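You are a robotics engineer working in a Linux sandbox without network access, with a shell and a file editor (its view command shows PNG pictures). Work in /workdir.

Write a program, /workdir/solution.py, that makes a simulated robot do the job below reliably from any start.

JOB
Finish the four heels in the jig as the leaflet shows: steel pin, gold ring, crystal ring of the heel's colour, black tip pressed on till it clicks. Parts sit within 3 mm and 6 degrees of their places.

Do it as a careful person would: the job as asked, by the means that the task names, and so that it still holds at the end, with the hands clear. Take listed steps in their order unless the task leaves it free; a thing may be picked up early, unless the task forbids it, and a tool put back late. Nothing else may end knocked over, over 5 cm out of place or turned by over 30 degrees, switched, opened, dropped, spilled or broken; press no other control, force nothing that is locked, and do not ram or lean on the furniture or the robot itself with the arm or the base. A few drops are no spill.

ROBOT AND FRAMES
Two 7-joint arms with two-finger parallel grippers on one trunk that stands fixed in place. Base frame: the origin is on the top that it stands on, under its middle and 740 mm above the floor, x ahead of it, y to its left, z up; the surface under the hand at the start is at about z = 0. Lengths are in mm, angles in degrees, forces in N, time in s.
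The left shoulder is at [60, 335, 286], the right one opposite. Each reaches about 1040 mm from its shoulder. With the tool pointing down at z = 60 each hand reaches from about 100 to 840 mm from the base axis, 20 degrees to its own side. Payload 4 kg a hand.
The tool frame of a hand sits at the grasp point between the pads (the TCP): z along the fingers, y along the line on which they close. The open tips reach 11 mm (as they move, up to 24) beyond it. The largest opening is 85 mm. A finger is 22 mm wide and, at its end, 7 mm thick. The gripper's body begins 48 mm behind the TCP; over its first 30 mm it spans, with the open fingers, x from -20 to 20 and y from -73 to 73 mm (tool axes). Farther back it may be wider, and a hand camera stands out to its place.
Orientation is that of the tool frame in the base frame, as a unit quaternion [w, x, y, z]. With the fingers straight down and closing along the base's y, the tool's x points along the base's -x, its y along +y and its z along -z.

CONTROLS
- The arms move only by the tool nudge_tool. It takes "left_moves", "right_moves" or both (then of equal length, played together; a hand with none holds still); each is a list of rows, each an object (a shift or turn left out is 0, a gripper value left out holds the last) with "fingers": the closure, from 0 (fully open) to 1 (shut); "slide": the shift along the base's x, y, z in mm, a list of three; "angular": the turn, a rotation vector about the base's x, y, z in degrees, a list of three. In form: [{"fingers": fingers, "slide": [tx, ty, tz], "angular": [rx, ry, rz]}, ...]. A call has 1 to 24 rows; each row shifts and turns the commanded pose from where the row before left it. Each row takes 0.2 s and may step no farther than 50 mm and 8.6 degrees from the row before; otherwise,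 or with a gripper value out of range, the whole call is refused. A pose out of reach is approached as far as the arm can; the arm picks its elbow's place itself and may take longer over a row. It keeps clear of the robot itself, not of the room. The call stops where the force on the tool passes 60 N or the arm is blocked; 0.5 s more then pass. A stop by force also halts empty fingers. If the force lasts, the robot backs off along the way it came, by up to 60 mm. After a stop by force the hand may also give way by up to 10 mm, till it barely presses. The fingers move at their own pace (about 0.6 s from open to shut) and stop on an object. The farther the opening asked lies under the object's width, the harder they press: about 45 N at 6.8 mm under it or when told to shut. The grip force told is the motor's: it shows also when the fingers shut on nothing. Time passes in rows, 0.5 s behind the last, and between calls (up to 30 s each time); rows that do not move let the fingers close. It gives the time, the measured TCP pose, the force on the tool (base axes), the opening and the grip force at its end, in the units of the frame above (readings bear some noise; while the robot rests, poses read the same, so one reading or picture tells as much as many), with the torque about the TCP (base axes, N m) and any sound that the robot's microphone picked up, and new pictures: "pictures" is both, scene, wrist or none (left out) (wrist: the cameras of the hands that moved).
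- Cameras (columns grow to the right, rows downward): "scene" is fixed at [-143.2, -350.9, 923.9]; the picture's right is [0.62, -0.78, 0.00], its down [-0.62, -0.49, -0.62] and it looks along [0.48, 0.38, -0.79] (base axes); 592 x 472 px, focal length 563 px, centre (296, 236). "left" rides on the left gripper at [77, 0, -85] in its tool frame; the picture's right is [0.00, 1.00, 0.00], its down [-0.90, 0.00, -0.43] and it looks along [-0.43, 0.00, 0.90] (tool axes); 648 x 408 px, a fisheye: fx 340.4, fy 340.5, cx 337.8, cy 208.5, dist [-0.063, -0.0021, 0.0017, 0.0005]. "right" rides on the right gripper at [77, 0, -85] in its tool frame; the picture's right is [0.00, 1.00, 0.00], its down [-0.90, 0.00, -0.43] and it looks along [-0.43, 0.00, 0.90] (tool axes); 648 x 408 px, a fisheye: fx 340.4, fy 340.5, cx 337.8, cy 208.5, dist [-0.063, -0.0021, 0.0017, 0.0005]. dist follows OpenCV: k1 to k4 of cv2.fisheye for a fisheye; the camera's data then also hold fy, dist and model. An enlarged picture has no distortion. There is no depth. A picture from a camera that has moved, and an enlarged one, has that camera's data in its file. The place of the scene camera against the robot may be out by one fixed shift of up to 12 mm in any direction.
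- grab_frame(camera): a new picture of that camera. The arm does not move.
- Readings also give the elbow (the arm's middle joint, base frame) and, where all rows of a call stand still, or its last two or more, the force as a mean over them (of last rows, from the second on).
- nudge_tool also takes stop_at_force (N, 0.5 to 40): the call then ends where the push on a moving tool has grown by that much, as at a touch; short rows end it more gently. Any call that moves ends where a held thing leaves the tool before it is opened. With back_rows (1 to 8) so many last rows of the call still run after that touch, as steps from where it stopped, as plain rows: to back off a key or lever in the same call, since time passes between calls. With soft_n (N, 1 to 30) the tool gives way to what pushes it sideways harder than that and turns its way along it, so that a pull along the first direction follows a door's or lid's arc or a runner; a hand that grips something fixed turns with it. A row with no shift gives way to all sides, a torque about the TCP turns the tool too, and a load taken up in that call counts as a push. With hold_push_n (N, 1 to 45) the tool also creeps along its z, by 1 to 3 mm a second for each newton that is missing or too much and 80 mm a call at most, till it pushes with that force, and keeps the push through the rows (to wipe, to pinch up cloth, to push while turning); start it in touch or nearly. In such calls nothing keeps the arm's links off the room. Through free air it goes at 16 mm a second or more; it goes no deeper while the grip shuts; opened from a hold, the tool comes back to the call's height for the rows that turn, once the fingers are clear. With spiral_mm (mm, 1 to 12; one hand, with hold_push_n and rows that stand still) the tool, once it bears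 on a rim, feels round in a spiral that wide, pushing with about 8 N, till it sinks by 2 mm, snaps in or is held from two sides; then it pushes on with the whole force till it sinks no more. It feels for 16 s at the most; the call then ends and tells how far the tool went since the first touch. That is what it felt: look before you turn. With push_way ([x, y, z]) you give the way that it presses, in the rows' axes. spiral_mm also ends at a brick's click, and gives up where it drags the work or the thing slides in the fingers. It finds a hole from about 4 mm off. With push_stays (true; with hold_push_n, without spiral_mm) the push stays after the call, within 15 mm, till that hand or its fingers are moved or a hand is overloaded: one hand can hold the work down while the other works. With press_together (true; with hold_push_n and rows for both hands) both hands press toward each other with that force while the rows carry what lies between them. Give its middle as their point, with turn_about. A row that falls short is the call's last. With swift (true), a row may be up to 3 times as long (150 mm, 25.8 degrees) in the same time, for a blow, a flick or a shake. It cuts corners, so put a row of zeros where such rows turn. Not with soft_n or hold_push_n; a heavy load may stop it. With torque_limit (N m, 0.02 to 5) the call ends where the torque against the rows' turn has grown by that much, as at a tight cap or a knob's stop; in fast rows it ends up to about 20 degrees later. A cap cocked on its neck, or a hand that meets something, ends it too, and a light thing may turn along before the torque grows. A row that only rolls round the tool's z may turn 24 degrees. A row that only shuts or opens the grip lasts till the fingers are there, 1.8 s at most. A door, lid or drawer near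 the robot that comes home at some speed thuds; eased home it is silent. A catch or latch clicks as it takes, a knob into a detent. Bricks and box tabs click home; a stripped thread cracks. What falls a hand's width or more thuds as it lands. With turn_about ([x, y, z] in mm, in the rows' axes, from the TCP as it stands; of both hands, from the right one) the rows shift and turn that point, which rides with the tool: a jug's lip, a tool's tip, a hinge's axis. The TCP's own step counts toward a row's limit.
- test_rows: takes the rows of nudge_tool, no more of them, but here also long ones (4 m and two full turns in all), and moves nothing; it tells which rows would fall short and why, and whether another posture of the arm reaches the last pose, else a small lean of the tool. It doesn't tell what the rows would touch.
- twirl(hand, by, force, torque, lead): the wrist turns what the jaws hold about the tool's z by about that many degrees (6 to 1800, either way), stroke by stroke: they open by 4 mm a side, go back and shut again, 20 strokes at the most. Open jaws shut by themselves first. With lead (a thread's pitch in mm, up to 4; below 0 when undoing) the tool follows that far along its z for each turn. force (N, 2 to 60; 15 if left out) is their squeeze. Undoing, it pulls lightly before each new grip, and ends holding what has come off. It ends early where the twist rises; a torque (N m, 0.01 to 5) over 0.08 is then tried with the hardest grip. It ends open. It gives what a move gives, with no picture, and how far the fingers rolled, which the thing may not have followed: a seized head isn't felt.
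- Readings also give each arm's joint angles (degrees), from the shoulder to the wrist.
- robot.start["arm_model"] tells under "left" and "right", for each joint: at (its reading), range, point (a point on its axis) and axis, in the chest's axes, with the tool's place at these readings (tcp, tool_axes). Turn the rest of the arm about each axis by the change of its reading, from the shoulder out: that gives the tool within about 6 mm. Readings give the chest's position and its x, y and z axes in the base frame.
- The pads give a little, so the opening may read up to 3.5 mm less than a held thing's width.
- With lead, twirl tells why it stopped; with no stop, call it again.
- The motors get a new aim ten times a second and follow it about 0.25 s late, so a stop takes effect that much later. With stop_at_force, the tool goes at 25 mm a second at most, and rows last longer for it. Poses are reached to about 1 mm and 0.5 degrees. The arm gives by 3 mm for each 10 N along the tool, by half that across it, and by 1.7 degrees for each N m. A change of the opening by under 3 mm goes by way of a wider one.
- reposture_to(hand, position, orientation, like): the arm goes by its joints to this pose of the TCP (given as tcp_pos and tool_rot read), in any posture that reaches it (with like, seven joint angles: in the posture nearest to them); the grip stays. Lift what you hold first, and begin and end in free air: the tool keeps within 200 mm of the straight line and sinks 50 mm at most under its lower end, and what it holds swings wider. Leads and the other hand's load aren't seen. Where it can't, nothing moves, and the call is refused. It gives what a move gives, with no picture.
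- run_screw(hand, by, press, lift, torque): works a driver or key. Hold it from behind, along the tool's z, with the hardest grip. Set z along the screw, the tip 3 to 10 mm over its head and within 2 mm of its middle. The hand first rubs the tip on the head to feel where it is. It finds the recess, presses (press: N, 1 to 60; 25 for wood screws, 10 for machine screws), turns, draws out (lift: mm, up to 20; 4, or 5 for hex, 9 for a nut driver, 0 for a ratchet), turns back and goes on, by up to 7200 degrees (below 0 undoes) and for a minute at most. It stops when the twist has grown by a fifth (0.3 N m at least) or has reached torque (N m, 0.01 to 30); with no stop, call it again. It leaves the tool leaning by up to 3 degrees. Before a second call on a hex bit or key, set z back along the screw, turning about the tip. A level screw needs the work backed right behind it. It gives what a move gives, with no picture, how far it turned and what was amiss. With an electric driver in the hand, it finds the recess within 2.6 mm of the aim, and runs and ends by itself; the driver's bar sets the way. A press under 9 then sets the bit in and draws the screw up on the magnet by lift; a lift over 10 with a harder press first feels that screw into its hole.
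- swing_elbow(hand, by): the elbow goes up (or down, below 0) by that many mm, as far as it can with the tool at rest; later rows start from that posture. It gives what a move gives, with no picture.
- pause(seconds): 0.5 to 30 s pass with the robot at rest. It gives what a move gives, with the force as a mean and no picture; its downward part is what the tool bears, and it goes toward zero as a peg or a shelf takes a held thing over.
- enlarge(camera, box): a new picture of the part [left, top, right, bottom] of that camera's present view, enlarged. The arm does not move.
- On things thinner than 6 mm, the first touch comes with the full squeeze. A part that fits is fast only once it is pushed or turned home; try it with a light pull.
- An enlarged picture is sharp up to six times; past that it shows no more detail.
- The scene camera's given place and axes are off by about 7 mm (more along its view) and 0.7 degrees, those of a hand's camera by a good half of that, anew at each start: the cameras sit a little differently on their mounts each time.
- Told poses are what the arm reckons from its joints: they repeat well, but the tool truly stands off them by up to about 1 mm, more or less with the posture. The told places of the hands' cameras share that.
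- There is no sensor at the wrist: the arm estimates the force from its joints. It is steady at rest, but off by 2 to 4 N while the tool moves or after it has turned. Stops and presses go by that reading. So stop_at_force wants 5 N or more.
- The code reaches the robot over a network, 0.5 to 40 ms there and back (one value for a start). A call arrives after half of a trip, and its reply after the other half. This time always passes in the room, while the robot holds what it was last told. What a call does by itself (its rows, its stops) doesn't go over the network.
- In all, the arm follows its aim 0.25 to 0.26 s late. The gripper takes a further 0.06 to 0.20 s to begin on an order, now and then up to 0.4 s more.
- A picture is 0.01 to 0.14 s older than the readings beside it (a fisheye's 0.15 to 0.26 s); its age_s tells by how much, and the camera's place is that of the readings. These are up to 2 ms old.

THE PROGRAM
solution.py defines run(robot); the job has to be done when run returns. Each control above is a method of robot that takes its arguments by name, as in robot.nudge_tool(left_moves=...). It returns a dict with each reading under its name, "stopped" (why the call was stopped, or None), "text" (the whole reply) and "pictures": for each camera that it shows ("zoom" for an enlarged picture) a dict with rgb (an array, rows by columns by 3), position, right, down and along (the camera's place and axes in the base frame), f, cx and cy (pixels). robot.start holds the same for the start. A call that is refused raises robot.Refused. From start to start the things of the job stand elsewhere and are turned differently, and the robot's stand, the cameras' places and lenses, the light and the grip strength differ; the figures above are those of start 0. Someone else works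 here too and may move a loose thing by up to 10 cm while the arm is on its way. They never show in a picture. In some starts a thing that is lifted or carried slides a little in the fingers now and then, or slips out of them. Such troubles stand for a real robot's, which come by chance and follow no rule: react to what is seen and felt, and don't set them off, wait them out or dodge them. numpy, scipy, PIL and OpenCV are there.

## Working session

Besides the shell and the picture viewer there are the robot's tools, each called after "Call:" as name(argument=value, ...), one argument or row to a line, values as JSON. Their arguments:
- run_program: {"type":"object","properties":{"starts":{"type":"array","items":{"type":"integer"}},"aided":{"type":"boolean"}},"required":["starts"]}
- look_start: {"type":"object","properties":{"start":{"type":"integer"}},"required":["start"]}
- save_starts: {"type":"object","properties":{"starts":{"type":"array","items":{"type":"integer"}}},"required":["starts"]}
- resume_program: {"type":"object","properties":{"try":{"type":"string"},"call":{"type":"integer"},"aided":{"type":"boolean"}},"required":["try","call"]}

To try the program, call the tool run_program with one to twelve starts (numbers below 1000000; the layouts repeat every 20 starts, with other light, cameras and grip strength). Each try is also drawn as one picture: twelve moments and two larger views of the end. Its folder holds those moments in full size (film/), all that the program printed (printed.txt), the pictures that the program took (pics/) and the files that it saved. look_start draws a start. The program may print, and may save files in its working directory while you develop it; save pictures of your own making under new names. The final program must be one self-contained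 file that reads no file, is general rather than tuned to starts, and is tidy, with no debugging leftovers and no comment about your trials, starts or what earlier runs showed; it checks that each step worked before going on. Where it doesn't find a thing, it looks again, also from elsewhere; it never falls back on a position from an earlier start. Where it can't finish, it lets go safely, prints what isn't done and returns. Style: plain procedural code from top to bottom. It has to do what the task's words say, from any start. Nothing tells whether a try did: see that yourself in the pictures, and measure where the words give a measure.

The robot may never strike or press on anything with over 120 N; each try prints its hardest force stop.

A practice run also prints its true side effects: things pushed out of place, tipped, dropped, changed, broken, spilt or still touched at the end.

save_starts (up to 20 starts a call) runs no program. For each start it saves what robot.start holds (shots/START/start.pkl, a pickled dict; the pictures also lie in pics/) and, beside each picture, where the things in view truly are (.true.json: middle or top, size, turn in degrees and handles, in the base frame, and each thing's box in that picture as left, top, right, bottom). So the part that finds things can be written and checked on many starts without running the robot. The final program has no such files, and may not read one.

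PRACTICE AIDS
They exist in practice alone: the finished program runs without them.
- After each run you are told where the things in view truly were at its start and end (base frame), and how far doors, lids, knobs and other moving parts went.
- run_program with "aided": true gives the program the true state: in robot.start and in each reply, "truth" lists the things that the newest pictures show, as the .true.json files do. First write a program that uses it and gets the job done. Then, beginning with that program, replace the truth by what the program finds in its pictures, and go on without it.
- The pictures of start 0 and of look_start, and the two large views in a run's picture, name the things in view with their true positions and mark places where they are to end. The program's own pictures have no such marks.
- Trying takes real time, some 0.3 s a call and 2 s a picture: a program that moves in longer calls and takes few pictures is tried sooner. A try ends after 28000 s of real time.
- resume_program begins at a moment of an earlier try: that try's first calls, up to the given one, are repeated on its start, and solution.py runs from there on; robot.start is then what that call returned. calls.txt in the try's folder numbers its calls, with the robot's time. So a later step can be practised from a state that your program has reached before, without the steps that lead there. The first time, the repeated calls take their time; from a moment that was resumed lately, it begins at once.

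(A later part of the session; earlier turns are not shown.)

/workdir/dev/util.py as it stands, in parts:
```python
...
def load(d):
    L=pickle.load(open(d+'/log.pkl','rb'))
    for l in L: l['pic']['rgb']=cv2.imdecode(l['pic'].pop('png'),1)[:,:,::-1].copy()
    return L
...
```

```bash
cd /workdir/dev; cat p1_fit.py; cat p1_shapes.py
```

```text
"""Finish four heels in their jig: heel, steel pin, gold ring, crystal ring, black tip.

Every part is found by its colour, measured by fitting its outline to enlarged hand camera
pictures, measured again in the fingers and set into its place with a force stop.
Poses are 4 x 4 matrices in the base frame, lengths are in mm and angles in degrees.
"""
import cv2
import numpy as np
from scipy.ndimage import gaussian_filter1d
from scipy.spatial.transform import Rotation

# ---------------------------------------------------------------- poses

UP = np.array([0.0, 0.0, 1.0])


def frame(position=(0, 0, 0), turn=(0, 0, 0)):
    pose = np.eye(4)
    pose[:3, :3] = Rotation.from_rotvec(np.array(turn, float), degrees=True).as_matrix()
    pose[:3, 3] = position
    return pose


def placed(pose, position):
    """The orientation of pose at another position."""
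    result = pose.copy()
    result[:3, 3] = position
    return result


def shifted(pose, shift):
    return placed(pose, pose[:3, 3] + shift)


def inverse(pose):
    return np.linalg.inv(pose)


def apply(pose, points):
    return np.asarray(points, float) @ pose[:3, :3].T + pose[:3, 3]


def length(vectors):
    return np.linalg.norm(vectors, axis=-1)


def unit(vectors):
    return vectors / (length(vectors)[..., None] + 1e-12)


def angle(a, b):
    return np.degrees(np.arctan2(length(np.cross(a, b)), np.sum(a * b, axis=-1)))


def wrapped(degrees):
    return (degrees + 180) % 360 - 180


def heading(degrees):
    return np.array([np.cos(np.radians(degrees)), np.sin(np.radians(degrees)), 0.0])


def turn_between(start, end):
    return Rotation.from_matrix(end[:3, :3] @ start[:3, :3].T).as_rotvec(degrees=True)


def swing(a, b):
    """The shortest turn that takes the direction a to the direction b."""
    axis = np.cross(a, b)
    if length(axis) < 1e-9:
        axis = np.cross(a, [0.6, 0.8, 0.01])
    return unit(axis) * angle(a, b)


def pointed(pose, axis):
    """The pose, turned the shortest way till its z points along axis."""
    return placed(frame(turn=swing(pose[:3, 2], axis)) @ pose, pose[:3, 3])


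# ---------------------------------------------------------------- shapes
# A shape is an array of short edges: middle, run, the normals of the two faces that meet
# there, and in the last row whether the edge also shows when both faces are in view.

def drawn(corners, normal=UP, closed=True, step=1.5):
    """The edges of a polygon that lies on a face."""
    corners = np.array(corners, float)
    ends = np.roll(corners, -1, axis=0) if closed else corners[1:]
    edges = []
    for a, b in zip(corners, ends):
        count = max(1, round(length(b - a) / step))
        for k in range(count):
            edges.append([a + (b - a) * (k + 0.5) / count, (b - a) / count, normal, normal, (1, 0, 0)])
    return np.array(edges, float)


def circle(radius, z, count=48):
    turns = np.arange(count) * 2 * np.pi / count
    return np.column_stack([radius * np.cos(turns), radius * np.sin(turns), np.full(count, float(z))])


def rectangle(x, y, half_x, half_y, z):
    return [(x + i * half_x, y + j * half_y, z) for i, j in ((-1, -1), (1, -1), (1, 1), (-1, 1))]


def lofted(sections, sharp=()):
    """The edges of a solid through cross-sections along z; those listed in sharp are creases."""
    grid = np.array(sections)
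    after = np.roll(grid, -1, axis=1)
    sides = unit(np.cross(after[1:] - grid[:-1], grid[1:] - after[:-1]))
    cap = np.broadcast_to(UP, (1,) + grid.shape[1:])
    faces = np.concatenate([-cap, sides, cap])
    crease = np.zeros(grid.shape)
    crease[list(sharp)] = 1
    around = np.stack([(grid + after) / 2, after - grid, faces[:-1], faces[1:], crease], axis=2)
    along = np.stack([(grid[1:] + grid[:-1]) / 2, grid[1:] - grid[:-1], sides,
                      np.roll(sides, 1, axis=1), 0 * sides], axis=2)
    return np.concatenate([around.reshape(-1, 5, 3), along.reshape(-1, 5, 3)])


def lathed(profile, sharp=(), count=48):
    return lofted([circle(radius, z, count) for radius, z in profile], sharp)


#SHAPES

# ---------------------------------------------------------------- cameras

def project(view, points):
    local = (np.asarray(points, float) - view["camera"][:3, 3]) @ view["camera"][:3, :3]
    if view["dist"] is None:
        flat = local[..., :2] / np.maximum(local[..., 2:], 1e-3)
    else:
        off = np.arctan2(length(local[..., :2]), local[..., 2])
        bent = off * np.polyval([*view["dist"][::-1], 1], np.minimum(off, 1.5) ** 2)
        flat = unit(local[..., :2]) * bent[..., None]
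    return flat * view["f"] + view["centre"]


def rays(view, pixels):
    flat = (np.asarray(pixels, float) - view["centre"]) / view["f"]
    bent = length(flat)
    off = np.arctan(bent)
    if view["dist"] is not None:
        for _ in range(8):
            off = bent / np.polyval([*view["dist"][::-1], 1], off ** 2)
    local = np.concatenate([unit(flat) * np.sin(off)[..., None], np.cos(off)[..., None]], axis=-1)
    return local @ view["camera"][:3, :3].T


def on_level(view, pixels, z):
    """Where the rays through the pixels meet the height z."""
    way, eye = rays(view, pixels), view["camera"][:3, 3]
    return eye + way * ((z - eye[2]) / np.minimum(way[..., 2], -1e-3))[..., None]


def pixels_per_mm(view, points):
    away = np.asarray(points, float) - view["camera"][:3, 3]
    depth = away @ view["camera"][:3, 2] if view["dist"] is None else length(away)
    return view["f"] / np.maximum(depth, 1)


def crossing(views, pixels, near, pull=1e-4):
    """The point nearest to one ray of each view, drawn lightly toward near."""
    matrix, target = pull * np.eye(3), pull * np.asarray(near, float)
    for view, pixel in zip(views, pixels):
        way = rays(view, pixel)
        across = np.eye(3) - np.outer(way, way)
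        matrix, target = matrix + across, target + across @ view["camera"][:3, 3]
    return np.linalg.solve(matrix, target)


def sample(image, pixels):
    pixels = np.asarray(pixels, np.float32)
    grid = pixels.reshape(len(pixels), -1, 2)
    values = cv2.remap(image, grid, None, cv2.INTER_LINEAR, borderMode=cv2.BORDER_REPLICATE)
    return values.reshape(pixels.shape[:-1] + image.shape[2:])


def finger_reach(opening):
    """How far the finger tips stand beyond the TCP."""
    return np.interp(opening, [0, 18, 35, 50, 70, 85], [24, 24, 23, 21, 16.5, 11])


def in_sight(view, points):
    """Which points are in the picture and not behind a finger."""
    pixels = project(view, points)
    seen = np.all((pixels > 3) & (pixels < np.array(view["rgb"].shape[1::-1]) - 4), axis=-1)
    to_tool = inverse(view["tool"])
    eye, local = apply(to_tool, view["camera"][:3, 3]), apply(to_tool, points)
    half, tip = view["opening"] / 2 - 0.2, finger_reach(view["opening"])
    for low, high in (((-11, half, tip - 38), (10.5, half + 7, tip - 2)),
                      ((-8, half + 6, tip - 45), (8, half + 14, tip - 10)),
                      ((-19, half + 3, tip - 90), (19, half + 32, tip - 38))):
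        for side in ((1, 1, 1), (1, -1, 1)):
            ends = (np.array([low, high]) * side - eye) / (local - eye + 1e-9)[..., None, :]
            enter, leave = ends.min(-2).max(-1), ends.max(-2).min(-1)
            seen &= (enter > leave) | (enter > 1)
    return seen


# ---------------------------------------------------------------- fitting outlines

def outline(shape, pose, view):
    """The edges of a shape that show: points, their pixels, unit normals there and lengths."""
    edges = shape["edges"]
    sight = apply(inverse(pose), view["camera"][:3, 3]) - edges[:, 0]
    first, second = np.sum(sight * edges[:, 2], axis=1) > 0, np.sum(sight * edges[:, 3], axis=1) > 0
    shows = (first != second) | (first & (edges[:, 4, 0] > 0))
    edges, sight = edges[shows], unit(sight[shows])
    if "inside" in shape:
        steps = np.arange(3, 70, 3.0)[:, None, None]
        clear = ~shape["inside"](edges[:, 0] + steps * sight).any(axis=0)
        edges, sight = edges[clear], sight[clear]
    points = apply(pose, edges[:, 0])
    pixels = project(view, points)
    run = unit(project(view, apply(pose, edges[:, 0] + 0.05 * edges[:, 1])) - pixels)
    lengths = length(np.cross(edges[:, 1], sight))
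    keep = in_sight(view, points) & (lengths > 0.1)
    return points[keep], pixels[keep], (run[:, ::-1] * (1, -1))[keep], lengths[keep]


def find_edges(view, pixels, normals, reach):
    """How far along each normal the likeliest edge of the picture lies, and how clear it is."""
    steps = np.arange(-np.ceil(reach) - 3, np.ceil(reach) + 3.1, 0.5)
    line = pixels[:, None] + steps[:, None] * normals[:, None]
    side = (normals[:, ::-1] * (1, -1))[:, None]
    profile = np.mean([sample(view["rgb"], line + k * side) for k in (-2, -1, 0, 1, 2)], axis=0)
    slope = gaussian_filter1d(profile, 2.2, axis=1, order=1, mode="nearest") * 6
    level = gaussian_filter1d(profile, 4, axis=1, mode="nearest") + 25
    size, contrast = length(slope), length(slope / level)
    peak = (size >= np.roll(size, 1, axis=1)) & (size > np.roll(size, -1, axis=1)) & (abs(steps) <= reach)
    merit = peak * contrast ** 2 / (contrast ** 2 + 0.3 ** 2) * np.exp(-0.7 * (steps / reach) ** 2)
    rows, best = np.arange(len(pixels)), merit[:, 1:-1].argmax(axis=1) + 1
    before, here, after = size[rows, best - 1], size[rows, best], size[rows, best + 1]
    fraction = np.clip((after - before) / np.maximum(2 * here - before - after, 1e-6) / 2, -0.5, 0.5)
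    clearness = peak[rows, best] * np.clip((contrast[rows, best] - 0.06) / 0.1, 0, 1)
    return steps[best] + 0.5 * fraction, clearness


def refine(shape, pose, views, slack, reaches=(2, 1.2, 0.7, 0.5, 0.5), axes=None):
    """Fit a pose to the edges in the views; returns it and the share of the outline that was seen.

    slack tells how far the pose may be off: three shifts and three turns in the frame axes.
    Of two views from different places, the first may give way till their lines of sight meet.
    """
    axes = pose if axes is None else axes
    start, change, share = inverse(axes) @ pose, np.zeros(7), 0.0
    apart = unit(np.cross(*[(view["camera"] - pose)[:3, 3] for view in (views[0], views[-1])]))
    for reach in reaches:
        rows, gaps, trust, lengths, fine = [], [], [], [], []
        pivot = apply(axes, change[:3])
        for view, give in zip(views, (apart, 0 * apart)):
            points, pixels, normals, spans = outline(shape, shifted(pose, change[6] * give), view)
            if len(points) < 4:
                continue
            scale = np.median(pixels_per_mm(view, points))
            offsets, clearness = find_edges(view, pixels, normals, max(2.5, reach * scale))
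            ways = [*axes[:3, :3].T] + [np.cross(np.radians(a), points - pivot) for a in axes[:3, :3].T] + [give]
            rows.append(np.column_stack([np.sum((project(view, points + 0.01 * way) - pixels) * normals, axis=1)
                                         for way in ways]) * 100 / scale)
            gaps.append(offsets / scale)
            trust.append(clearness)
            lengths.append(spans)
            fine.append(np.full(len(points), max(shape["fine"], 1.2 / scale)))
        if not rows:
            return pose, 0.0
        rows, gaps, trust, lengths, fine = map(np.concatenate, (rows, gaps, trust, lengths, fine))
        stiffness, step = 1 / np.array([*slack, 1.5]) ** 2, np.zeros(7)
        for width in (1, 0.7, 0.5, 0.35, 0.25, 0.25):
            miss = (gaps - rows @ step) / np.maximum(reach * width, fine / 2)
            weights = 12 * trust * lengths / (1 + miss ** 2) ** 1.5
            step = np.linalg.solve(rows.T @ (rows * weights[:, None]) + np.diag(stiffness),
                                   rows.T @ (weights * gaps) - stiffness * change)
        change += step
        pose = axes @ frame(change[:3], change[3:6]) @ start
        share = np.average(trust * (abs(gaps - rows @ step) < fine), weights=lengths)
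    return pose, share


def edge_maps(view, point, gate=None, density=2.5):
    """Coarse maps of how clear the edges are, one for each of eight directions."""
    shrink = min(1.0, density / pixels_per_mm(view, point))
    small = cv2.resize(view["rgb"], None, fx=shrink, fy=shrink, interpolation=cv2.INTER_AREA)
    small = np.log(cv2.GaussianBlur(small, (0, 0), 0.7) + 25)
    across, down = cv2.Sobel(small, -1, 1, 0) / 3, cv2.Sobel(small, -1, 0, 1) / 3
    whole = length(across) ** 2 + length(down) ** 2 + 1e-9
    clear = whole / (whole + 0.15 ** 2)
    if gate is not None:
        near = cv2.resize(gate.astype(np.float32), small.shape[1::-1], interpolation=cv2.INTER_AREA)
        clear *= 0.25 + 0.75 * cv2.dilate(near, np.ones((7, 7)))
    maps = []
    for way in np.arange(8) * np.pi / 8:
        agrees = length(across * np.cos(way) + down * np.sin(way)) ** 2 / whole
        maps.append(cv2.GaussianBlur((clear * agrees ** 3).astype(np.float32), (0, 0), 0.9))
    return np.array(maps), shrink


def slide_outline(shape, pose, view, maps, shrink, reach):
    """Slide an outline over the edge maps: the best score and its shift in pixels."""
    _, pixels, normals, spans = outline(shape, pose, view)
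    if len(pixels) < 4:
        return 0.0, np.zeros(2)
    far = int(reach * pixels_per_mm(view, pose[:3, 3]) * shrink) + 1
    ways = np.round(np.arctan2(normals[:, 1], normals[:, 0]) * 8 / np.pi).astype(int) % 8
    total = np.zeros((2 * far + 1, 2 * far + 1), np.float32)
    for (u, v), way, span in zip(np.round((pixels + 0.5) * shrink - 0.5).astype(int), ways, spans):
        patch = maps[way, max(v - far, 0):v + far + 1, max(u - far, 0):u + far + 1]
        top, left = max(far - v, 0), max(far - u, 0)
        total[top:top + patch.shape[0], left:left + patch.shape[1]] += span * patch
    _, best, _, where = cv2.minMaxLoc(total)
    return best / (spans.sum() + 5), (np.array(where) - far) / shrink


def search(shape, guesses, views, reach, gates=None, density=2.5):
    """Shift each guessed pose to where its outline matches best; (score, pose), best first."""
    gates = gates or [None] * len(views)
    maps = [edge_maps(view, guesses[0][:3, 3], gate, density) for view, gate in zip(views, gates)]
    found = []
    for guess in guesses:
        slides = [slide_outline(shape, guess, view, *coarse, reach) for view, coarse in zip(views, maps)]
        pixels = [project(view, guess[:3, 3]) + shift for view, (_, shift) in zip(views, slides)]
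        found.append((np.mean([score for score, _ in slides]),
                      placed(guess, crossing(views, pixels, guess[:3, 3]))))
    return sorted(found, key=lambda item: -item[0])

def flare(z):
    """How far a heel's cross-section at height z has gone from its round stem to its D."""
    return np.clip(1 - (z - 7.5) / 37, 0, 1) ** 2


def heel_shape(lowest):
    """A heel from the height lowest up; its origin is under the bore, its flat side toward +y."""
    arc = [(20.1 * np.cos(a), 20.1 * np.sin(a) - 2) for a in np.linspace(np.pi, 2 * np.pi, 25)]
    side = [(20.1, y) for y in np.linspace(-2, 15.7, 7)[1:]]
    flat = [(x, 18.2) for x in np.linspace(18, -18, 13)]
    foot = np.array(arc + side + flat + [(-x, y) for x, y in side[::-1]])
    stem = 8.8 * unit(foot)
    heights = [z for z in [0, *np.linspace(2.5, 65, 26)] if z >= lowest]
    sections = [np.column_stack([stem + (foot - stem) * (flare(z) if z else 0.94), np.full(len(foot), z)])
                for z in heights]

    def inside(points):
        z = points[..., 2]
        return (z > 0) & (z < 64.7) & (length(points[..., :2]) < 8.3 + 9 * flare(z))

    edges = lofted(sections, [-1])[len(foot) if lowest else 0:]
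    return {"edges": np.concatenate([edges, drawn(circle(3.35, 65, 24))]), "inside": inside, "fine": 0.4}


def ring_shape(radius):
    body = lathed([(radius, z) for z in np.linspace(0, 8, 5)], (0, 4))
    bores = [drawn(circle(3.42, 8, 24)), drawn(circle(3.42, 0, 24), -UP)]
    return {"edges": np.concatenate([body, *bores]), "fine": 0.22}


def tip_shape():
    wall = [(8.8, z) for z in np.linspace(0, 10.7, 7)]
    rounding = [(7.5 + 1.3 * np.cos(a), 10.7 + 1.3 * np.sin(a)) for a in np.radians([30, 60, 90])]
    return {"edges": lathed(wall + rounding), "fine": 0.3}


def pin_shape(lowest):
    """A pin from the height lowest up."""
    end = [(2.1, 0), (2.7, 0.55), (3, 1.5)]
    profile = end + [(3, z) for z in np.linspace(3.5, 43.5, 21)] + [(r, 47 - z) for r, z in end[::-1]]
    edges = lathed([(r, z) for r, z in profile if z >= lowest], (0, -1), 24)
    return {"edges": edges[24 if lowest else 0:], "fine": 0.22}


def stack_shape(count):
    """A heel's stem with the first parts of its stack; count includes the heel."""
    heel = heel_shape(20)
    edges, tops = [heel["edges"]], [(0, 0)]
    for part in (PIN, GOLD, CRYSTAL, TIP)[:count - 1]:
        edges.append(part["shape"]["edges"].copy())
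        edges[-1][:, 0, 2] += part["rest"]
        tops.append((min(part["radius"], 8.8) - 0.2, part["rest"] + part["height"] - 0.5))

    def inside(points):
        off, z = length(points[..., :2]), points[..., 2]
        return heel["inside"](points) | np.any([(off < radius) & (z < top) for radius, top in tops], axis=0)

    return {"edges": np.concatenate(edges), "inside": inside, "fine": 0.6}


def jig_shape():
    """The labels and the pockets' rims; the origin is on top of the plate, in its middle."""
    edges = []
    for x in POCKETS:
        edges.append(drawn(rectangle(x, LABEL_Y, 20.05, 5.55, 0.3), step=2.5))
        for radius in (21.2, 25.5):
            arc = [(x + radius * np.cos(a), 4 + radius * np.sin(a), 7.6) for a in np.linspace(np.pi, 2 * np.pi, 9)]
            edges.append(drawn(arc + [(x + radius, 4 + radius, 7.6), (x - radius, 4 + radius, 7.6)], step=4))
    return {"edges": np.concatenate(edges), "fine": 0.6}


def pad_shape(sides):
    """The straight edges of the wide open finger pads, in the tool frame."""
    lines = np.array([[(-11, 42.65, -25), (-11, 42.65, 5)], [(11, 44.07, -25), (11, 44.07, 5)],
                      [(11, 49.2, -25), (11, 49.2, -4)], [(-5, 42.65, 10.85), (5, 42.65, 10.85)],
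                      [(11, 44, -26.65), (11, 49, -26.65)], [(-11, 43, -26.6), (-11, 45.5, -26.6)],
                      [(10.3, 43.5, 8.5), (10.3, 49, 8.5)]])
    edges = [drawn(line * (1, side, 1), (1, 0, -1), False, 1) for side in sides for line in lines]
    return {"edges": np.concatenate(edges), "fine": 0.15}


POCKETS = (-108, -36, 36, 108)
LABEL_Y = -35
BORE_Y = 6
MAT_TOP = 9
JIG = jig_shape()
PIN_IN_BLOCK = pin_shape(20)
PIN_HEAD = pin_shape(41)

# A part's origin is at the foot of its axis. grip: the height at which it is held; depth: how far
# the finger tips go past that; rest: its height over the heel's foot; travel: how far it slides on.
HEEL = {"shape": heel_shape(0), "height": 65, "radius": 24, "width": 17.6,
        "grip": 55, "span": 9, "depth": 10, "rest": 0, "travel": 8, "tilts": (16, 100), "ways": 12}
PIN = {"shape": pin_shape(0), "height": 47, "radius": 3, "width": 6,
       "grip": 39, "span": 6, "depth": 8, "rest": 40.5, "travel": 24.5, "tilts": (90,), "ways": 7}
GOLD = {"shape": ring_shape(9.2), "height": 8, "radius": 9.2, "width": 18.4,
        "grip": 4, "span": 4, "depth": 3, "rest": 65, "travel": 22.5, "tilts": (22, 45, 68, 90), "ways": 24}
CRYSTAL = {"shape": ring_shape(8.8), "height": 8, "radius": 9.8, "width": 19.6,
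           "grip": 4, "span": 4, "depth": 3, "rest": 73, "travel": 14.5, "tilts": (22, 45, 68, 90), "ways": 24}
TIP = {"shape": tip_shape(), "height": 12, "radius": 8.8, "width": 17.6,
       "grip": 6.5, "span": 4.5, "depth": 3.5, "rest": 81, "travel": 6.5, "tilts": (22, 45, 68, 90), "ways": 24}
PARTS = {"pink heel": HEEL, "purple heel": HEEL, "steel pin": PIN, "gold ring": GOLD,
         "pink crystal ring": CRYSTAL, "purple crystal ring": CRYSTAL, "black tip": TIP}
STEPS = ("{} heel", "steel pin", "gold ring", "{} crystal ring", "black tip")
STACKS = {count: stack_shape(count) for count in range(1, 6)}


def colour_of(name):
    return name.split()[0]


def middle_of(name, pose):
    return apply(pose, UP * PARTS[name]["height"] / 2)


def upended(name, pose):
    return pose @ frame(UP * PARTS[name]["height"], (0, 180, 0))
```

```bash
cd /workdir/dev; cat p2_see.py; cat devwrap.py; cat build.py; cat rp.py; cat b8.py
```

```text
# ---------------------------------------------------------------- what lies on the table

WORLD = {}


def grey_of(views):
    """The colour that the grey mat has in one camera's pictures."""
    pixels = np.concatenate([view["rgb"][:260:2, 60:-60:2] for view in views])
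    hsv = cv2.cvtColor(pixels / 255, cv2.COLOR_RGB2HSV)
    grey = np.median(pixels[(hsv[..., 1] <= max(0.2, np.percentile(hsv[..., 1], 15))) & (hsv[..., 2] > 0.15)], axis=0)
    return grey / grey.mean()


def colours(view):
    """Masks of the colours that matter, and the brightness."""
    if "colours" not in view:
        balanced = cv2.GaussianBlur(view["rgb"], (0, 0), 0.8) / (255 * view["grey"]).astype(np.float32)
        hue, strength, bright = cv2.split(cv2.cvtColor(balanced, cv2.COLOR_RGB2HSV))
        usual = np.percentile(bright[::4, ::4], 60)
        tinted = strength * bright > 0.05
        view["colours"] = {
            "pink": ((hue > 318) | (hue < 3)) & (strength > 0.17) & tinted,
            "purple": (hue > 250) & (hue < 300) & (strength > 0.25) & tinted,
            "gold": (hue > 32) & (hue < 65) & (strength > np.interp(hue, [38, 48], [0.48, 0.25])) & tinted,
            "wood": (hue > 26) & (hue < 42) & (strength > 0.38) & tinted,
            "cloth": (hue > 160) & (hue < 200) & (strength > 0.35) & tinted,
            "grey": (strength < 0.17) & (bright > 0.5 * usual),
            "black": (bright < 0.6 * usual) & ~(tinted & (strength > 0.3)),
            "steel": np.ones(hue.shape, bool),
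            "bright": bright}
    return view["colours"]


def top_maps(views, z, names, cell=3.0):
    """Colour masks laid out on the height z, each cell from the nearest view; also the cells' places."""
    x, y = np.meshgrid(np.arange(-60, 810, cell), np.arange(-690, 1200, cell))
    points = np.dstack([x, y, np.full(x.shape, z)])
    nearest = np.full(x.shape, 520.0)
    maps = {name: np.zeros(x.shape, np.float32) for name in names}
    for view in views:
        away = length(points[..., :2] - view["camera"][:2, 3])
        seen = cv2.resize(in_sight(view, points[2::5, 2::5]).astype(np.float32), x.shape[::-1]) > 0.99
        better = seen & (away < nearest)
        nearest[better] = away[better]
        pixels = project(view, points)
        for name in names:
            maps[name][better] = sample(colours(view)[name].astype(np.float32), pixels)[better]
    return maps, points


def disc(size):
    size = 2 * int(size / 2) + 1
    return cv2.getStructuringElement(cv2.MORPH_ELLIPSE, (size, size))


def patches(mask, points, closing, opening):
    """Rectangles around the patches of a top map, largest first: (pose with x along it, half sizes)."""
    mask = cv2.morphologyEx((mask > 0.5).astype(np.uint8), cv2.MORPH_CLOSE, disc(closing))
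    mask = cv2.morphologyEx(mask, cv2.MORPH_OPEN, disc(opening))
    contours, _ = cv2.findContours(mask, cv2.RETR_EXTERNAL, cv2.CHAIN_APPROX_NONE)
    found = []
    for contour in sorted(contours, key=cv2.contourArea, reverse=True):
        border = points[contour[:, 0, 1], contour[:, 0, 0], :2].astype(np.float32)
        (x, y), size, turn = cv2.minAreaRect(border)
        turn = (turn + (90 if size[1] > size[0] else 0)) % 180 - 180
        found.append((frame((x, y, 0), UP * turn), np.array([max(size), min(size)]) / 2 + 1.5))
    return found


def spot_furniture(views):
    """Note the mat, the leaflet behind it and the cloth beside it."""
    maps, points = top_maps(views, MAT_TOP, ("grey", "cloth"))
    mats = [(pose, half) for pose, half in patches(maps["grey"], points, 1, 7)
            if half[0] > 300 and 120 < half[1] < 260 and 200 < pose[0, 3] < 600]
    if not mats:
        return
    mat, half = WORLD["mat"] = mats[0]
    behind = apply(inverse(mat), points)
    paper = maps["grey"] * (abs(behind[..., 1] - half[1] - 32) < 14) * (abs(behind[..., 0]) < half[0] + 60)
    sheets = [sheet for sheet in patches(paper, points, 5, 5) if sheet[1][0] > 100]
    along, span = (apply(inverse(mat), sheets[0][0][:3, 3])[0], sheets[0][1][0]) if sheets else (0, half[0])
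    WORLD["leaflet"] = mat @ frame((along, half[1] + 16, 0), (-18, 0, 0)) @ frame((0, 0, 150)), span + 8
    WORLD["cloths"] = [cloth for cloth in patches(maps["cloth"], points, 9, 9) if cloth[1][1] > 25]


def spot_jig(views):
    """The jig's rough pose, from its row of labels on a black plate, or None."""
    maps, points = top_maps(views, MAT_TOP + 12, ("pink", "purple", "black"))
    label = maps["pink"] + maps["purple"]
    x, y = np.meshgrid(np.arange(-54, 55) * 3.0, np.arange(-54, 55) * 3.0)
    best, pose = 0.0, None
    for turn in range(0, 360, 3):
        u, v, _ = np.moveaxis(apply(frame(turn=-UP * turn), np.dstack([x, y, 0 * x])), -1, 0)
        beside = np.min([abs(u - pocket) for pocket in POCKETS], axis=0)
        labels = (beside < 20) & (abs(v - LABEL_Y) < 5.5)
        plate = (abs(u) < 150) & (abs(v) < 45) & ~labels & ~((beside < 26) & (abs(v - 4) < 26))
        shares = [cv2.matchTemplate(image, (mask / mask.sum()).astype(np.float32), cv2.TM_CCORR)
                  for image, mask in ((label, labels), (maps["black"], plate))]
        _, score, _, (column, row) = cv2.minMaxLoc(shares[0] * shares[1])
        if score > best:
            best, pose = score, frame(points[row + 54, column + 54], UP * turn)
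    return pose if best > 0.25 else None


def spot_block(views):
    """The pose of the wooden block that holds the pins, or None."""
    maps, points = top_maps(views, MAT_TOP + 16, ("wood",))
    blocks = [pose for pose, half in patches(maps["wood"], points, 5, 9) if 68 < half[0] < 98 and half[1] < 38]
    return shifted(blocks[0], UP * MAT_TOP) if blocks else None


def paint(mask, view, points):
    """Mark the convex region of the picture that the points span."""
    if (apply(inverse(view["camera"]), points)[:, 2] > 10).all():
        cv2.fillConvexPoly(mask, cv2.convexHull(np.round(project(view, points)).astype(np.int32)), 1)


def explained(view):
    """A mask of what is no loose part: the leaflet, the labels and the heels in the jig."""
    mask = np.zeros(view["rgb"].shape[:2], np.uint8)
    leaflet, span = WORLD["leaflet"]
    for x in np.linspace(-span, span, 9)[:-1]:
        paint(mask, view, apply(leaflet, [(x + i * span / 4, 0, z) for i in (0, 1) for z in (-142, -50, 50, 170)]))
    for place, x in enumerate(POCKETS):
        paint(mask, view, apply(WORLD["jig"], rectangle(x, LABEL_Y, 23, 8.5, 0)))
        if WORLD["done"][place]:
            for low, high in (((27, 0), (27, 9)), ((27, 9), (13, 36)), ((13, 36), (13, stack_height(place) + 2))):
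                paint(mask, view, apply(seat_of(place), np.vstack([circle(*low, 12), circle(*high, 12)])))
    return mask > 0


def blobs(view, mask, z):
    """The patches of a mask, laid out on the height z: middle, length, breadth and area."""
    contours, _ = cv2.findContours(mask.astype(np.uint8), cv2.RETR_EXTERNAL, cv2.CHAIN_APPROX_NONE)
    found = []
    for contour in contours:
        if len(contour) > 10:
            border = on_level(view, contour[:, 0], z)[:, :2].astype(np.float32)
            (x, y), size, _ = cv2.minAreaRect(border)
            found.append((np.array([x, y, z]), max(size), min(size), cv2.contourArea(border)))
    return found


def well_seen(view, point):
    """Whether the point and its surroundings show, and not at too flat an angle."""
    steep = angle(view["camera"][:3, 3] - point, UP) < 48
    return steep and in_sight(view, point + circle(14, 0, 6)).all()


def spot_in_view(view):
    """What may be loose parts in one picture: (name, middle, how likely)."""
    masks, free = colours(view), ~explained(view)
    scale = view["f"] / view["camera"][2, 3]
    found = []
    for colour in ("pink", "purple"):
        mask = cv2.morphologyEx((masks[colour] & free).astype(np.uint8), cv2.MORPH_OPEN, disc(3))
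        for at, long, broad, area in blobs(view, mask, 30):
            if 600 < area < 4500 and long < 125:
                found.append((colour + " heel", at, 1.0))
        for at, long, broad, area in blobs(view, mask, 14):
            if 60 < area < 520 and long < 34:
                found.append((colour + " crystal ring", at, 1.0 if area > 130 else 0.4))
    for at, long, broad, area in blobs(view, masks["gold"] & free, 13):
        if 40 < area < 560 and 12 < long < 34:
            on_block = "block" in WORLD and (abs(apply(inverse(WORLD["block"]), at)[:2]) < (88, 30)).all()
            found.append(("gold ring", at, 0.1 if on_block else 1.0 if area > 110 else 0.4))
    around = cv2.morphologyEx(masks["bright"], cv2.MORPH_CLOSE, disc(30 * scale))
    for darker, weight in ((0.68, 1.0), (0.85, 0.15)):
        mask = masks["black"] & free & (masks["bright"] < darker * around)
        mask = cv2.morphologyEx(mask.astype(np.uint8), cv2.MORPH_OPEN, disc(7 * scale))
        for at, long, broad, area in blobs(view, mask, 14):
            if 130 < area < 620 and long < 36 and broad > 9:
                on_jig = (abs(apply(inverse(WORLD["jig"]), at)[:2]) < (150, 45)).all()
                found.append(("black tip", at, weight * (0.1 if on_jig else 1)))
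    plain = cv2.medianBlur(view["rgb"].astype(np.uint8), len(disc(24 * scale))).astype(np.float32)
    odd = length(np.log((cv2.GaussianBlur(view["rgb"], (0, 0), 0.7) + 15) / (plain + 15))) > 0.17
    odd = cv2.morphologyEx((odd & free).astype(np.uint8), cv2.MORPH_CLOSE, disc(4 * scale))
    for at, long, broad, area in blobs(view, cv2.morphologyEx(odd, cv2.MORPH_OPEN, disc(4 * scale)), 12):
        if 30 < long < 60 and broad < 16:
            found.append(("steel pin", at, 1.0 if 40 < long < 54 else 0.3))
    mat, half = WORLD["mat"]
    return [(name, at, weight) for name, at, weight in found if well_seen(view, at) and at[0] > 0
            and (abs(apply(inverse(mat), at)[:2]) < half + (115, 195)).all()]


def spot_parts(views):
    """Bring the list of loose parts up to date for all that these views show."""
    groups = []
    for number, view in enumerate(views):
        for name, at, weight in spot_in_view(view):
            sighting = (number, at, weight, unit(view["camera"][:3, 3] - at)[2] ** 8)
            same = [group for other, group in groups
                    if other == name and length(group[0][1] - at) < PARTS[name]["radius"] + 9]
            if same:
                same[0].append(sighting)
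            else:
                groups.append((name, [sighting]))
    fresh = []
    for name, group in groups:
        at = np.average([s[1] for s in group], axis=0, weights=[s[2] * s[3] for s in group])
        votes = [max([s[2] for s in group if s[0] == number], default=0) for number in range(len(views))]
        chances = sum(vote > 0 or well_seen(view, at) for vote, view in zip(votes, views))
        fresh.append({"name": name, "at": at, "likely": sum(votes) / (chances + 0.2)})
    kept = [old for old in WORLD["loose"] if not any(well_seen(view, old["at"]) for view in views)
            and not any(new["name"] == old["name"] and length(new["at"] - old["at"]) < 25 for new in fresh)]
    WORLD["loose"] = kept + fresh


def loose_parts():
    """What lies about, and the pins that still stand in the block."""
    return WORLD["loose"] + [{"name": "steel pin", "at": apply(WORLD["block"], (slot, 0, 30)), "likely": 1.0,
                              "slot": slot} for slot in WORLD["slots"] if "block" in WORLD]


def seat_of(place):
    """The pose of the heel in a pocket."""
    return WORLD["jig"] @ WORLD["seats"][place]


def part_for(place, step):
    return STEPS[step].format(WORLD["labels"][place])


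def stack_height(place):
    parts = [PARTS[part_for(place, step)] for step in range(WORLD["done"][place])]
    return max([part["rest"] + part["height"] for part in parts], default=0)



# ================================================================ dev only
import pickle as _pk, copy as _cp, time as _tm, traceback as _tb
np.set_printoptions(precision=1, suppress=True, linewidth=200)
_LOG, _N, _LAST = [], [0], {}
def _say(*a):
    with open('log.txt', 'a') as f: print('%6.1f c%d' % (ROBOT['reply']['time'], _N[0]), *a, file=f)
def _strip(x):
    if isinstance(x, dict):
        if 'edges' in x: return 'shape'
        return {k: _strip(v) for k, v in x.items() if k not in ('rgb', 'colours')}
    if isinstance(x, (list, tuple)): return type(x)(_strip(v) for v in x)
    return _cp.deepcopy(x)
def _ps(p):
    if p is None: return None
    if np.shape(p) == (4, 4): return '%s t%.1f y%.0f' % (p[:3, 3], angle(p[:3, 2], UP), np.degrees(np.arctan2(p[1, 0], p[0, 0])))
    return np.round(p, 2)
class _Api:
    def __init__(s, r): s.r = r; s.start = r.start; s.Refused = r.Refused; s.pics = 0
    def __getattr__(s, n):
        def call(**k):
            _N[0] += 1
            out = getattr(s.r, n)(**k)
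            if n in ('enlarge', 'grab_frame'):
                for p in out['pictures'].values(): p['pic'] = s.pics; p['truth'] = out.get('truth')
                s.pics += 1
            if out.get('heard') or (out.get('stopped') and 'stop_at_force' not in k) or n in ('swing_elbow',): _say('  *', n, out.get('heard'), out.get('stopped'), k.get('by', ''))
            return out
        return call
def _wrap(name, post=None, keep=False):
    f = globals()[name]
    def g(*a, **k):
        rec = dict(fn=name, args=_strip(a), world=_strip(WORLD), t=ROBOT['reply']['time'], call=_N[0]) if keep else None
        if keep: _LOG.append(rec)
        try: out = f(*a, **k)
        except Trouble as e:
            if not getattr(e, 'said', 0): _say('TROUBLE in', name, e); e.said = 1
            raise
        if keep: rec['out'] = _strip(out)
        if post: post(out, *a, **k)
        return out
    globals()[name] = g
def _vo(out, hand, picture): out.update(pic=picture.get('pic'), truth=picture.get('truth'), hand=hand)
_wrap('view_of', _vo)
_wrap('refine', lambda o, *a, **k: _LAST.update(r=round(o[1], 2)))
_wrap('best_fit', lambda o, *a, **k: _LAST.update(s=round(o[1], 2)))
_wrap('calibrate', lambda o, h: _say('cal', h, round(ROBOT['calibrated'][h], 2), (ROBOT['mounts'][h] - NOMINAL_MOUNT)[:3, 3], turn_between(NOMINAL_MOUNT, ROBOT['mounts'][h])))
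_wrap('note_jig', lambda o, v: _say('jig', _ps(WORLD['jig']), WORLD['labels']), True)
_wrap('spot_parts', lambda o, v: _say('parts', ' '.join('%s:%d' % (n[:3] + n[-4:], sum(t['name'] == n and t['likely'] > .45 for t in WORLD['loose'])) for n in PARTS)), True)
_wrap('choose_part', lambda o, n: _say('== choose', n, o['at'], round(o['likely'], 2)))
_wrap('plan_grip', lambda o, n, p, pl, a: _say('plan', o[0], _ps(o[2]), 'lean %.0f' % np.degrees(np.arctan2(o[2][:3, 0] @ o[1][:3, 2], -o[2][:3, 2] @ o[1][:3, 2])), 'strain %.2f' % strain(o[0], o[2]), o[3]), True)
_wrap('measure_loose', lambda o, t, v: _say('loose', _ps(o), _LAST['s'], 'pic', v[-1]['pic']), True)
_wrap('measure_again', lambda o, *a: _say('again', o, _LAST['r']), True)
_wrap('measure_load', lambda o, l, v: _say('load', (o - l['pose'])[:3, 3], turn_between(l['pose'], o), _LAST['r'], 'pic', v['pic']), True)
_wrap('measure_pocket', lambda o, p, v: _say('pocket', p, _ps(o), _LAST['s'], 'pic', v[-1]['pic']), True)
_wrap('measure_stack', lambda o, p, v: _say('stack', p, WORLD['done'][p], _ps(o), _LAST['s'], 'pic', v[-1]['pic']), True)
_wrap('measure_pin_head', lambda o, *a: _say('head', o, _LAST['r']), True)
_wrap('push_home', lambda o, h, e, a: _say('push left %.1f' % o, 'off', (tool_pose(h) - e)[:2, 3], 'F', reading(h, 'wrist_force'), 'w', reading(h, 'grip_width'), ROBOT['clicked']))
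_wrap('set_aside', lambda o, h: _say('set aside', WORLD['loose'][-1]['at']))
for _n in ('travel', 'easiest', 'command', 'slide', 'pick_up', 'fit_on', 'look_at_place', 'survey'): _wrap(_n)
_run = run
def run(robot):
    try: _run(_Api(robot))
    except Exception: print(_tb.format_exc()[-900:]); _say(_tb.format_exc())
    finally:
        _say('END', WORLD['done'], 'cpu %.0f' % _tm.process_time()); _pk.dump(_LOG, open('rec.pkl', 'wb'))
import sys,os
D='/workdir/dev/'
R=lambda n:open(D+n).read() if os.path.exists(D+n) else ''
src=R('p1_fit.py').replace('#SHAPES\n',R('p1_shapes.py'))+R('p2_see.py')+R('p3_move.py')+R('p4_task.py')
open(D+'sol.py','w').write(src)
if len(sys.argv)>1:
    open('/workdir/solution.py','w').write(src+''.join(R(n) for n in sys.argv[1:] if n!='final'))
from util import *
import sol as S, glob, time, sys
from sol import *
def recs(run,*fns):
    d=glob.glob(f'/workdir/runs/{run}')[0];P=sorted([f for f in glob.glob(d+'/pics/*.png') if '/000_' not in f],key=lambda f:int(f.split('/')[-1].split('_')[0]))
    R=[r for r in pickle.load(open(d+'/rec.pkl','rb')) if r['fn'] in fns]
    for r in R: r['P']=P;r['run']=d.split('/')[-1]
    return R
def allrecs(pat,*fns): return [r for d in sorted(glob.glob(f'/workdir/runs/{pat}/rec.pkl')) for r in recs(d.split('/')[-2],*fns)]
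def fill(r):
    def f(x):
        if isinstance(x,dict) and 'camera' in x: return dict(x,rgb=cv2.imread(r['P'][x['pic']])[:,:,::-1].astype(np.float32))
        if isinstance(x,(list,tuple)): return type(x)(f(v) for v in x)
        return x
    import copy;WORLD.clear();WORLD.update(copy.deepcopy(r['world']));return f(r['args'])
def ps(p): return None if p is None else '%s t%.1f y%.1f'%(p[:3,3].round(1),angle(p[:3,2],UP),np.degrees(np.arctan2(p[1,0],p[0,0])))
def ov(shape,pose,v,crop=True):
    im=np.clip((v['rgb']/255)**.7*280,0,255).astype(np.uint8).copy()
    if pose is None: return im
    P,px,n,_=outline(shape,pose,v)
    if not len(px): return im
    sc=np.median(pixels_per_mm(v,P));o,c=find_edges(v,px,n,max(2.5,.5*sc))
    for p,g in zip(px,(c>.5)&(abs(o)/sc<shape['fine'])): cv2.circle(im,(int(p[0]*16),int(p[1]*16)),20,(0,255,0) if g else (255,40,0),-1,cv2.LINE_AA,4)
    if crop:
        c=(px.max(0)+px.min(0))/2;r=np.ptp(px,axis=0).max()*.55+20
        im=cv2.getRectSubPix(im,(int(2*r),int(2*r)),tuple(map(float,c)))
    return im
from rp import *
def top_shape(k):
    part=(HEEL,PIN,GOLD,CRYSTAL,TIP)[k-1];e=part['shape']['edges'].copy();e[:,0,2]+=part['rest']
    return dict(STACKS[k],edges=e[e[:,0,2]>{1:50,2:68}.get(k,part['rest']+2)],fine=.3)
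TS={k:top_shape(k) for k in range(1,6)}
res={}
for r in allrecs(sys.argv[1],'measure_stack'):
    pl,V=fill(r);c=WORLD['done'][pl]
    pose,share=best_fit(STACKS[c],[seat_of(pl)],V,10,(3,3,2,.7,.7,.5))
    row=[share*100,pose[2,3],angle(pose[:3,2],UP)*10]
    for k in range(1,6):
        p,s=refine(TS[k],pose,V,(.4,.4,.3,.01,.01,.01),(1.2,.7,.5,.5));row.append(s*100)
    ring=apply(pose,np.vstack([circle(rr,[65,65,73,81,93][c-1],16) for rr in(5,7)]))
    for n in('gold','black',WORLD['labels'][pl]): row.append(100*sample(colours(V[1])[n].astype(np.float32),project(V[1],ring)).mean())
    bad=r['run']=='008_start7' and pl==2 and c>1
    res.setdefault(str(c)+'bad'*bad,[]).append(row)
print('share z tilt*10 | L1..L5 | gold black colour')
for c in sorted(res):
    A=np.array(res[c]).round().astype(int);print(c,len(A),'min',A.min(0),'med',np.median(A,0).astype(int),'max',A.max(0))
```

```bash
cd /workdir; ls runs/008_start3; cat runs/008_start3/log.txt | cut -c1-200 | head -80; sed -n 1,6p runs/008_start3/calls.txt | cut -c1-400
```

```text
calls.txt
film
film.png
log.txt
pics
printed.txt
rec.pkl
solution.py
  27.2 c12 cal right 0.98 [ 0.7 -1.6  2.8] [-0.1  0.1 -0.3]
  40.2 c22 cal left 0.94 [ 5.8 -1.   3.8] [ 0.3 -0.1 -0.4]
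  59.1 c36   * swing_elbow None None 32.976100752099
  61.4 c37 jig [480. 507.  21.] t0.0 y105 ['pink', 'pink', 'purple', 'purple']
  61.4 c37 parts pinheel:2 purheel:2 ste pin:1 golring:4 pinring:2 purring:1 bla tip:4
  61.4 c37 == choose pink heel [209.2 674.   30. ] 0.96
  61.4 c37 plan left [204.4 674.   82.2] t160.0 y-0 lean 20 strain 0.00 True
  76.6 c41   * swing_elbow None None 172.00036171298905
  83.0 c44 loose [210.6 674.   11.1] t0.3 y-105 0.49 pic 16
  83.0 c44 plan left [212.5 672.6  79.9] t170.1 y134 lean 10 strain 0.01 True
  95.7 c47 again [-0.4  0.2 -0. ] 0.83
 113.4 c58   * swing_elbow None None 49.14207267844506
 116.2 c59 pocket 0 [500.3 400.   20.5] t0.7 y104 1.0 pic 19
 116.2 c60 load [-0.1  0.   1.1] [-0.1  0.3  0.6] 0.81 pic 20
 128.0 c69 push left 7.4 off [ 0.4 -0.2] F [ 0.1 -1.2  0.8] w 16.3 False
 135.4 c74 pocket 0 [500.2 400.   20.7] t0.9 y103 1.0 pic 22
 135.4 c75 load [-0.5  0.   0.3] [-0.1 -0.2  0.5] 0.83 pic 23
 142.6 c79 push left 6.3 off [0.7 0.1] F [-0.2 -0.2  0.7] w 16.3 False
 149.2 c85 push left 6.9 off [ 1.3 -0.2] F [ 0.9 -0.5  0.6] w 16.3 False
 154.9 c90 push left 6.2 off [0.7 0.2] F [ 0.3 -0.3  1.4] w 16.3 False
 159.8 c94 push left 6.1 off [1.1 0.2] F [ 2.   2.  -0.2] w 16.3 False
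 164.3 c98 push left 8.5 off [0.3 0.6] F [ 0.7 -0.2 -0.3] w 16.3 False
 170.8 c104 push left 7.8 off [ 0.5 -0.2] F [ 0.5  0.3 -0.1] w 16.3 False
 175.8 c108 push left 5.7 off [0.4 0.2] F [ 1.  -0.2  1.8] w 16.3 False
 176.8 c109 TROUBLE in fit_on the pink heel does not go into its place
 182.6 c112   * swing_elbow None None 126.5140288327666
 184.2 c114   * swing_elbow None None 127.62177785783501
 185.7 c116   * swing_elbow None None 132.72244763634
 186.6 c116 TROUBLE in travel the left hand falls short
 189.5 c119   * swing_elbow None None 132.82819406234648
 191.1 c121   * swing_elbow None None 133.25617031389208
 192.6 c123   * swing_elbow None None 133.64236319281042
 193.5 c123 TROUBLE in travel the left hand falls short
 196.4 c126   * swing_elbow None None 132.15773325835448
 197.9 c128   * swing_elbow None None 135.15684928108215
 199.5 c130   * swing_elbow None None 137.17969078701037
 200.4 c130 TROUBLE in travel the left hand falls short
 203.2 c133   * swing_elbow None None 130.55336767814038
 204.7 c135   * swing_elbow None None 130.28109288194037
 206.3 c137   * swing_elbow None None 130.7609998517952
 207.1 c137 TROUBLE in travel the left hand falls short
 209.9 c140   * swing_elbow None None 134.93311143797268
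 211.5 c142   * swing_elbow None None 135.15088999313332
 213.1 c144   * swing_elbow None None 135.59131877281038
 214.0 c144 TROUBLE in travel the left hand falls short
 216.8 c147   * swing_elbow None None 130.4914157830798
 218.3 c149   * swing_elbow None None 130.74619725088166
 219.9 c151   * swing_elbow None None 142.91604144455846
 220.7 c151 TROUBLE in travel the left hand falls short
 223.7 c154   * swing_elbow None None 147.75359580113195
 225.3 c156   * swing_elbow None None 173.3983050082129
 227.1 c158   * swing_elbow None None 147.54648245075646
 228.0 c158 TROUBLE in travel the left hand falls short
 231.0 c161   * swing_elbow None None 126.184293021695
 232.6 c163   * swing_elbow None None 159.9995675069049
 234.2 c165   * swing_elbow None None 140.95300488199075
 235.1 c165 TROUBLE in travel the left hand falls short
 238.1 c168   * swing_elbow None None 157.0921344146043
 239.8 c170   * swing_elbow None None 139.3103352044626
 241.4 c172   * swing_elbow None None 141.70501009926522
 242.3 c172 TROUBLE in travel the left hand falls short
 242.3 c172 Traceback (most recent call last):
  File "solution.py", line 1512, in run
    try: _run(_Api(robot))
         ~~~~^^^^^^^^^^^^^
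  File "solution.py", line 1445, in run
    free_hands()
    ~~~~~~~~~~^^
  File "solution.py", line 1413, in free_hands
    set_aside(hand)
    ~~~~~~~~~^^^^^^
  File "solution.py", line 1484, in g
    try: out = f(*a, **k)
               ~^^^^^^^^^
  File "solution.py", line 1340, in set_aside
    travel(hand, easiest(hand, poses, np.repeat(cost[best], 18)))
    ~~~~~~^^^^^^^^^^^^^^^^^^^^^^^^^^^^^^^^^^^^^^^^^^^^^^^^^^^^^^^
  File "solution.py", line 1484, in g
    try: out = f(*a, **k)
               ~^^^^^^^^^
1 1.0 s nudge_tool
2 8.9 s reposture_to
3 9.8 s nudge_tool
4 17.6 s reposture_to
5 18.5 s nudge_tool
6 19.4 s nudge_tool
```

```bash
cd /workdir/dev; cat fake.py; python3 - <<'E'
import pickle,pprint,numpy as np
s=pickle.load(open('/workdir/shots/0/start.pkl','rb'))
pprint.pprint(s['arm_model'],width=200)
print([k for k in s])
E
```

```text
"""Kinematic dry run: fake robot + truth perception, to test planning on all layouts."""
from util import *
import sol as S, json, sys, time
from sol import *
class Api:
    Refused=KeyError
    def __init__(s,st):
        s.start=pickle.load(open(f'/workdir/shots/{st}/start.pkl','rb'));s.r=dict(s.start);s.P={};s.t=0;s.worst=0;s.near=None
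        for h in SHOULDERS:
            T=np.eye(4);T[:3,:3]=qR(s.r[h+'_tool_rot']);T[:3,3]=s.r[h+'_tcp_pos'];s.P[h]=T
    def out(s,h):
        s.r=dict(s.r,stopped=None,heard='snap',time=s.t);s.r[h+'_tcp_pos']=s.P[h][:3,3].copy();s.r[h+'_tool_rot']=np.roll(Rot.from_matrix(s.P[h][:3,:3]).as_quat(),1);s.r[h+'_elbow']=wrist_and_elbow(h,s.P[h])[1];return s.r
    def nudge_tool(s,left_moves=None,right_moves=None,**k):
        h='left' if left_moves else 'right';s.t+=.5
        for r in left_moves or right_moves:
            s.t+=.2;assert length(r.get('slide',[0]))<=50 and length(r.get('angular',[0]))<=8.6,r
            s.P[h]=placed(frame(turn=r.get('angular',(0,0,0)))@s.P[h],s.P[h][:3,3]+r.get('slide',0))
            if strain(h,s.P[h])>=1 and s.t>8: s.worst+=1
            if 'fingers' in r: s.r[h+'_grip_width']=max(85*(1-r['fingers']),PARTS[s.near]['width'] if s.near else 0)
        return s.out(h)
    def reposture_to(s,hand,position,orientation,like):
        s.P[hand][:3,:3]=qR(orientation);s.P[hand][:3,3]=position;return s.out(hand)
    def pic(s,h):
        C=s.P[h]@NOM;return dict(s.start['pictures'][h],right=C[:3,0],down=C[:3,1],along=C[:3,2])
    def grab_frame(s,camera): return dict(pictures={camera:s.pic(camera)})
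    def enlarge(s,camera,box): return dict(pictures={'zoom':s.pic(camera)})
def go(st):
    T=json.load(open(f'/workdir/shots/{st}/pics/000_scene.true.json'))['things'];api=Api(st);WORLD.clear()
    pins=np.mean([t['centre'] for t in T if 'steel' in t['name']],0);things=[]
    for t in T[1:]:
        if 'steel' in t['name']: continue
        tl=t['tilt'] if t['tilt']<170 else 0
        things.append(dict(name=t['name'],at=np.array(t['centre']),likely=1,pose=frame(t['centre'],(0,-tl,0))@frame(turn=UP*t['yaw'])@frame(-UP*PARTS[t['name']]['height']/2)))
    mat=frame((pins[0]-85,pins[1]+350,0),-90*UP)
    def furn(v):
        WORLD['mat']=mat,np.array([490,190.]);WORLD['leaflet']=mat@frame((0,206,0),(-18,0,0))@frame((0,0,150)),218;WORLD['cloths']=[]
    S.spot_furniture=furn;S.spot_jig=lambda v:frame(T[0]['centre'][:2]+[21],UP*T[0]['yaw']);S.spot_block=lambda v:frame([*pins[:2],9],-90*UP)
    S.calibrate=lambda h:None;S.grey_of=lambda v:1
    first=[1]
    def parts(v):
        if first: WORLD['loose']=list(things);first.pop()
    S.spot_parts=parts;WORLD['labels']=['pink','pink','purple','purple']
    def ml(t,v):
        api.near=t['name'];return t.get('pose',frame(t['at']-UP*PARTS[t['name']]['height']/2) if 'slot' in t else frame([*t['at'][:2],9]))
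    S.measure_loose=ml;S.measure_again=lambda *a:np.zeros(3);S.measure_load=lambda l,v:l['pose']
    S.measure_pocket=S.measure_stack=lambda p,v:seat_of(p);S.measure_pin_head=lambda *a:np.zeros(3)
    out=[]
    def pg(n,p,pl,a):
        o=PG(n,p,pl,a);out.append(o[0][0]+'%.0f'%np.degrees(np.arctan2(o[2][:3,0]@o[1][:3,2],-o[2][:3,2]@o[1][:3,2]))+('' if o[3] else '*'));return o
    S.plan_grip=pg;msgs=[]
    def pr(m):
        if 'in sight' in str(m): raise StopIteration
        msgs.append(m)
    S.print=pr;t0=time.time()
    try: S.run(api)
    except StopIteration: pass
    print(st,WORLD['done'],'sim %.0f cpu %.0f faults %d'%(api.t,time.time()-t0,api.worst),' '.join(out[1::2]),msgs[:3],flush=True)
PG=S.plan_grip
for st in map(int,sys.argv[1:]): go(st)
{'left': {'at': [3.76, 13.58, -24.98, 85.4, 5.71, 82.29, 151.11],
          'axis': [[0.0, 0.0, -1.0], [0.0655, 0.9979, 0.0], [0.2342, -0.0154, 0.9721], [0.469, 0.8776, -0.0991], [0.8676, -0.4788, -0.1342], [0.4831, 0.8756, -0.0005], [-0.0003, -0.0004, -1.0]],
          'point': [[60.0, 330.0, -128.3], [60.4, 335.4, 0.0], [110.1, 338.5, 204.5], [156.3, 329.7, 409.7], [334.2, 224.3, 382.3], [426.0, 173.4, 368.1], [425.9, 173.2, 200.7]],
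          'range': [[-175.0, 175.0], [-126.0, 126.0], [-175.0, 175.0], [2.0, 145.0], [-175.0, 175.0], [-117.0, 117.0], [-175.0, 175.0]],
          'slides': [False, False, False, False, False, False, False],
          'tcp': [425.8, 173.1, 58.6],
          'tool_axes': [[-1.0, -0.0001, 0.0003], [-0.0001, 1.0, -0.0004], [-0.0003, -0.0004, -1.0]]},
 'right': {'at': [-9.12, 19.92, -44.75, 94.05, 14.79, 71.9, 141.68],
           'axis': [[0.0, 0.0, 1.0], [0.1584, 0.9874, 0.0], [-0.3363, 0.054, -0.9402], [-0.541, 0.8061, 0.2398], [-0.7452, -0.5916, 0.3077], [-0.6226, 0.7825, -0.0032], [-0.0045, 0.0006, 1.0]],
           'point': [[60.0, -330.0, -128.3], [59.1, -335.3, 0.0], [128.9, -353.0, 197.8], [196.2, -359.2, 397.2], [348.1, -230.7, 334.5], [426.9, -167.9, 301.9], [427.5, -167.9, 134.5]],
           'range': [[-175.0, 175.0], [-126.0, 126.0], [-175.0, 175.0], [2.0, 145.0], [-175.0, 175.0], [-117.0, 117.0], [-175.0, 175.0]],
           'slides': [False, False, False, False, False, False, False],
           'tcp': [428.2, -168.0, -7.5],
           'tool_axes': [[-1.0, -0.0032, -0.0045], [-0.0032, 1.0, -0.0006], [0.0045, -0.0006, -1.0]]}}
['stopped', 'text', 'time', 'left_tcp_pos', 'left_tool_rot', 'left_wrist_force', 'left_ft_torque', 'left_grip_width', 'left_grasp_force', 'left_joint angles', 'left_elbow', 'right_tcp_pos', 'right_tool_rot', 'right_wrist_force', 'right_ft_torque', 'right_grip_width', 'right_grasp_force', 'right_joint angles', 'right_elbow', 'chest position', 'chest axes', 'pictures', 'arm_model']
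```

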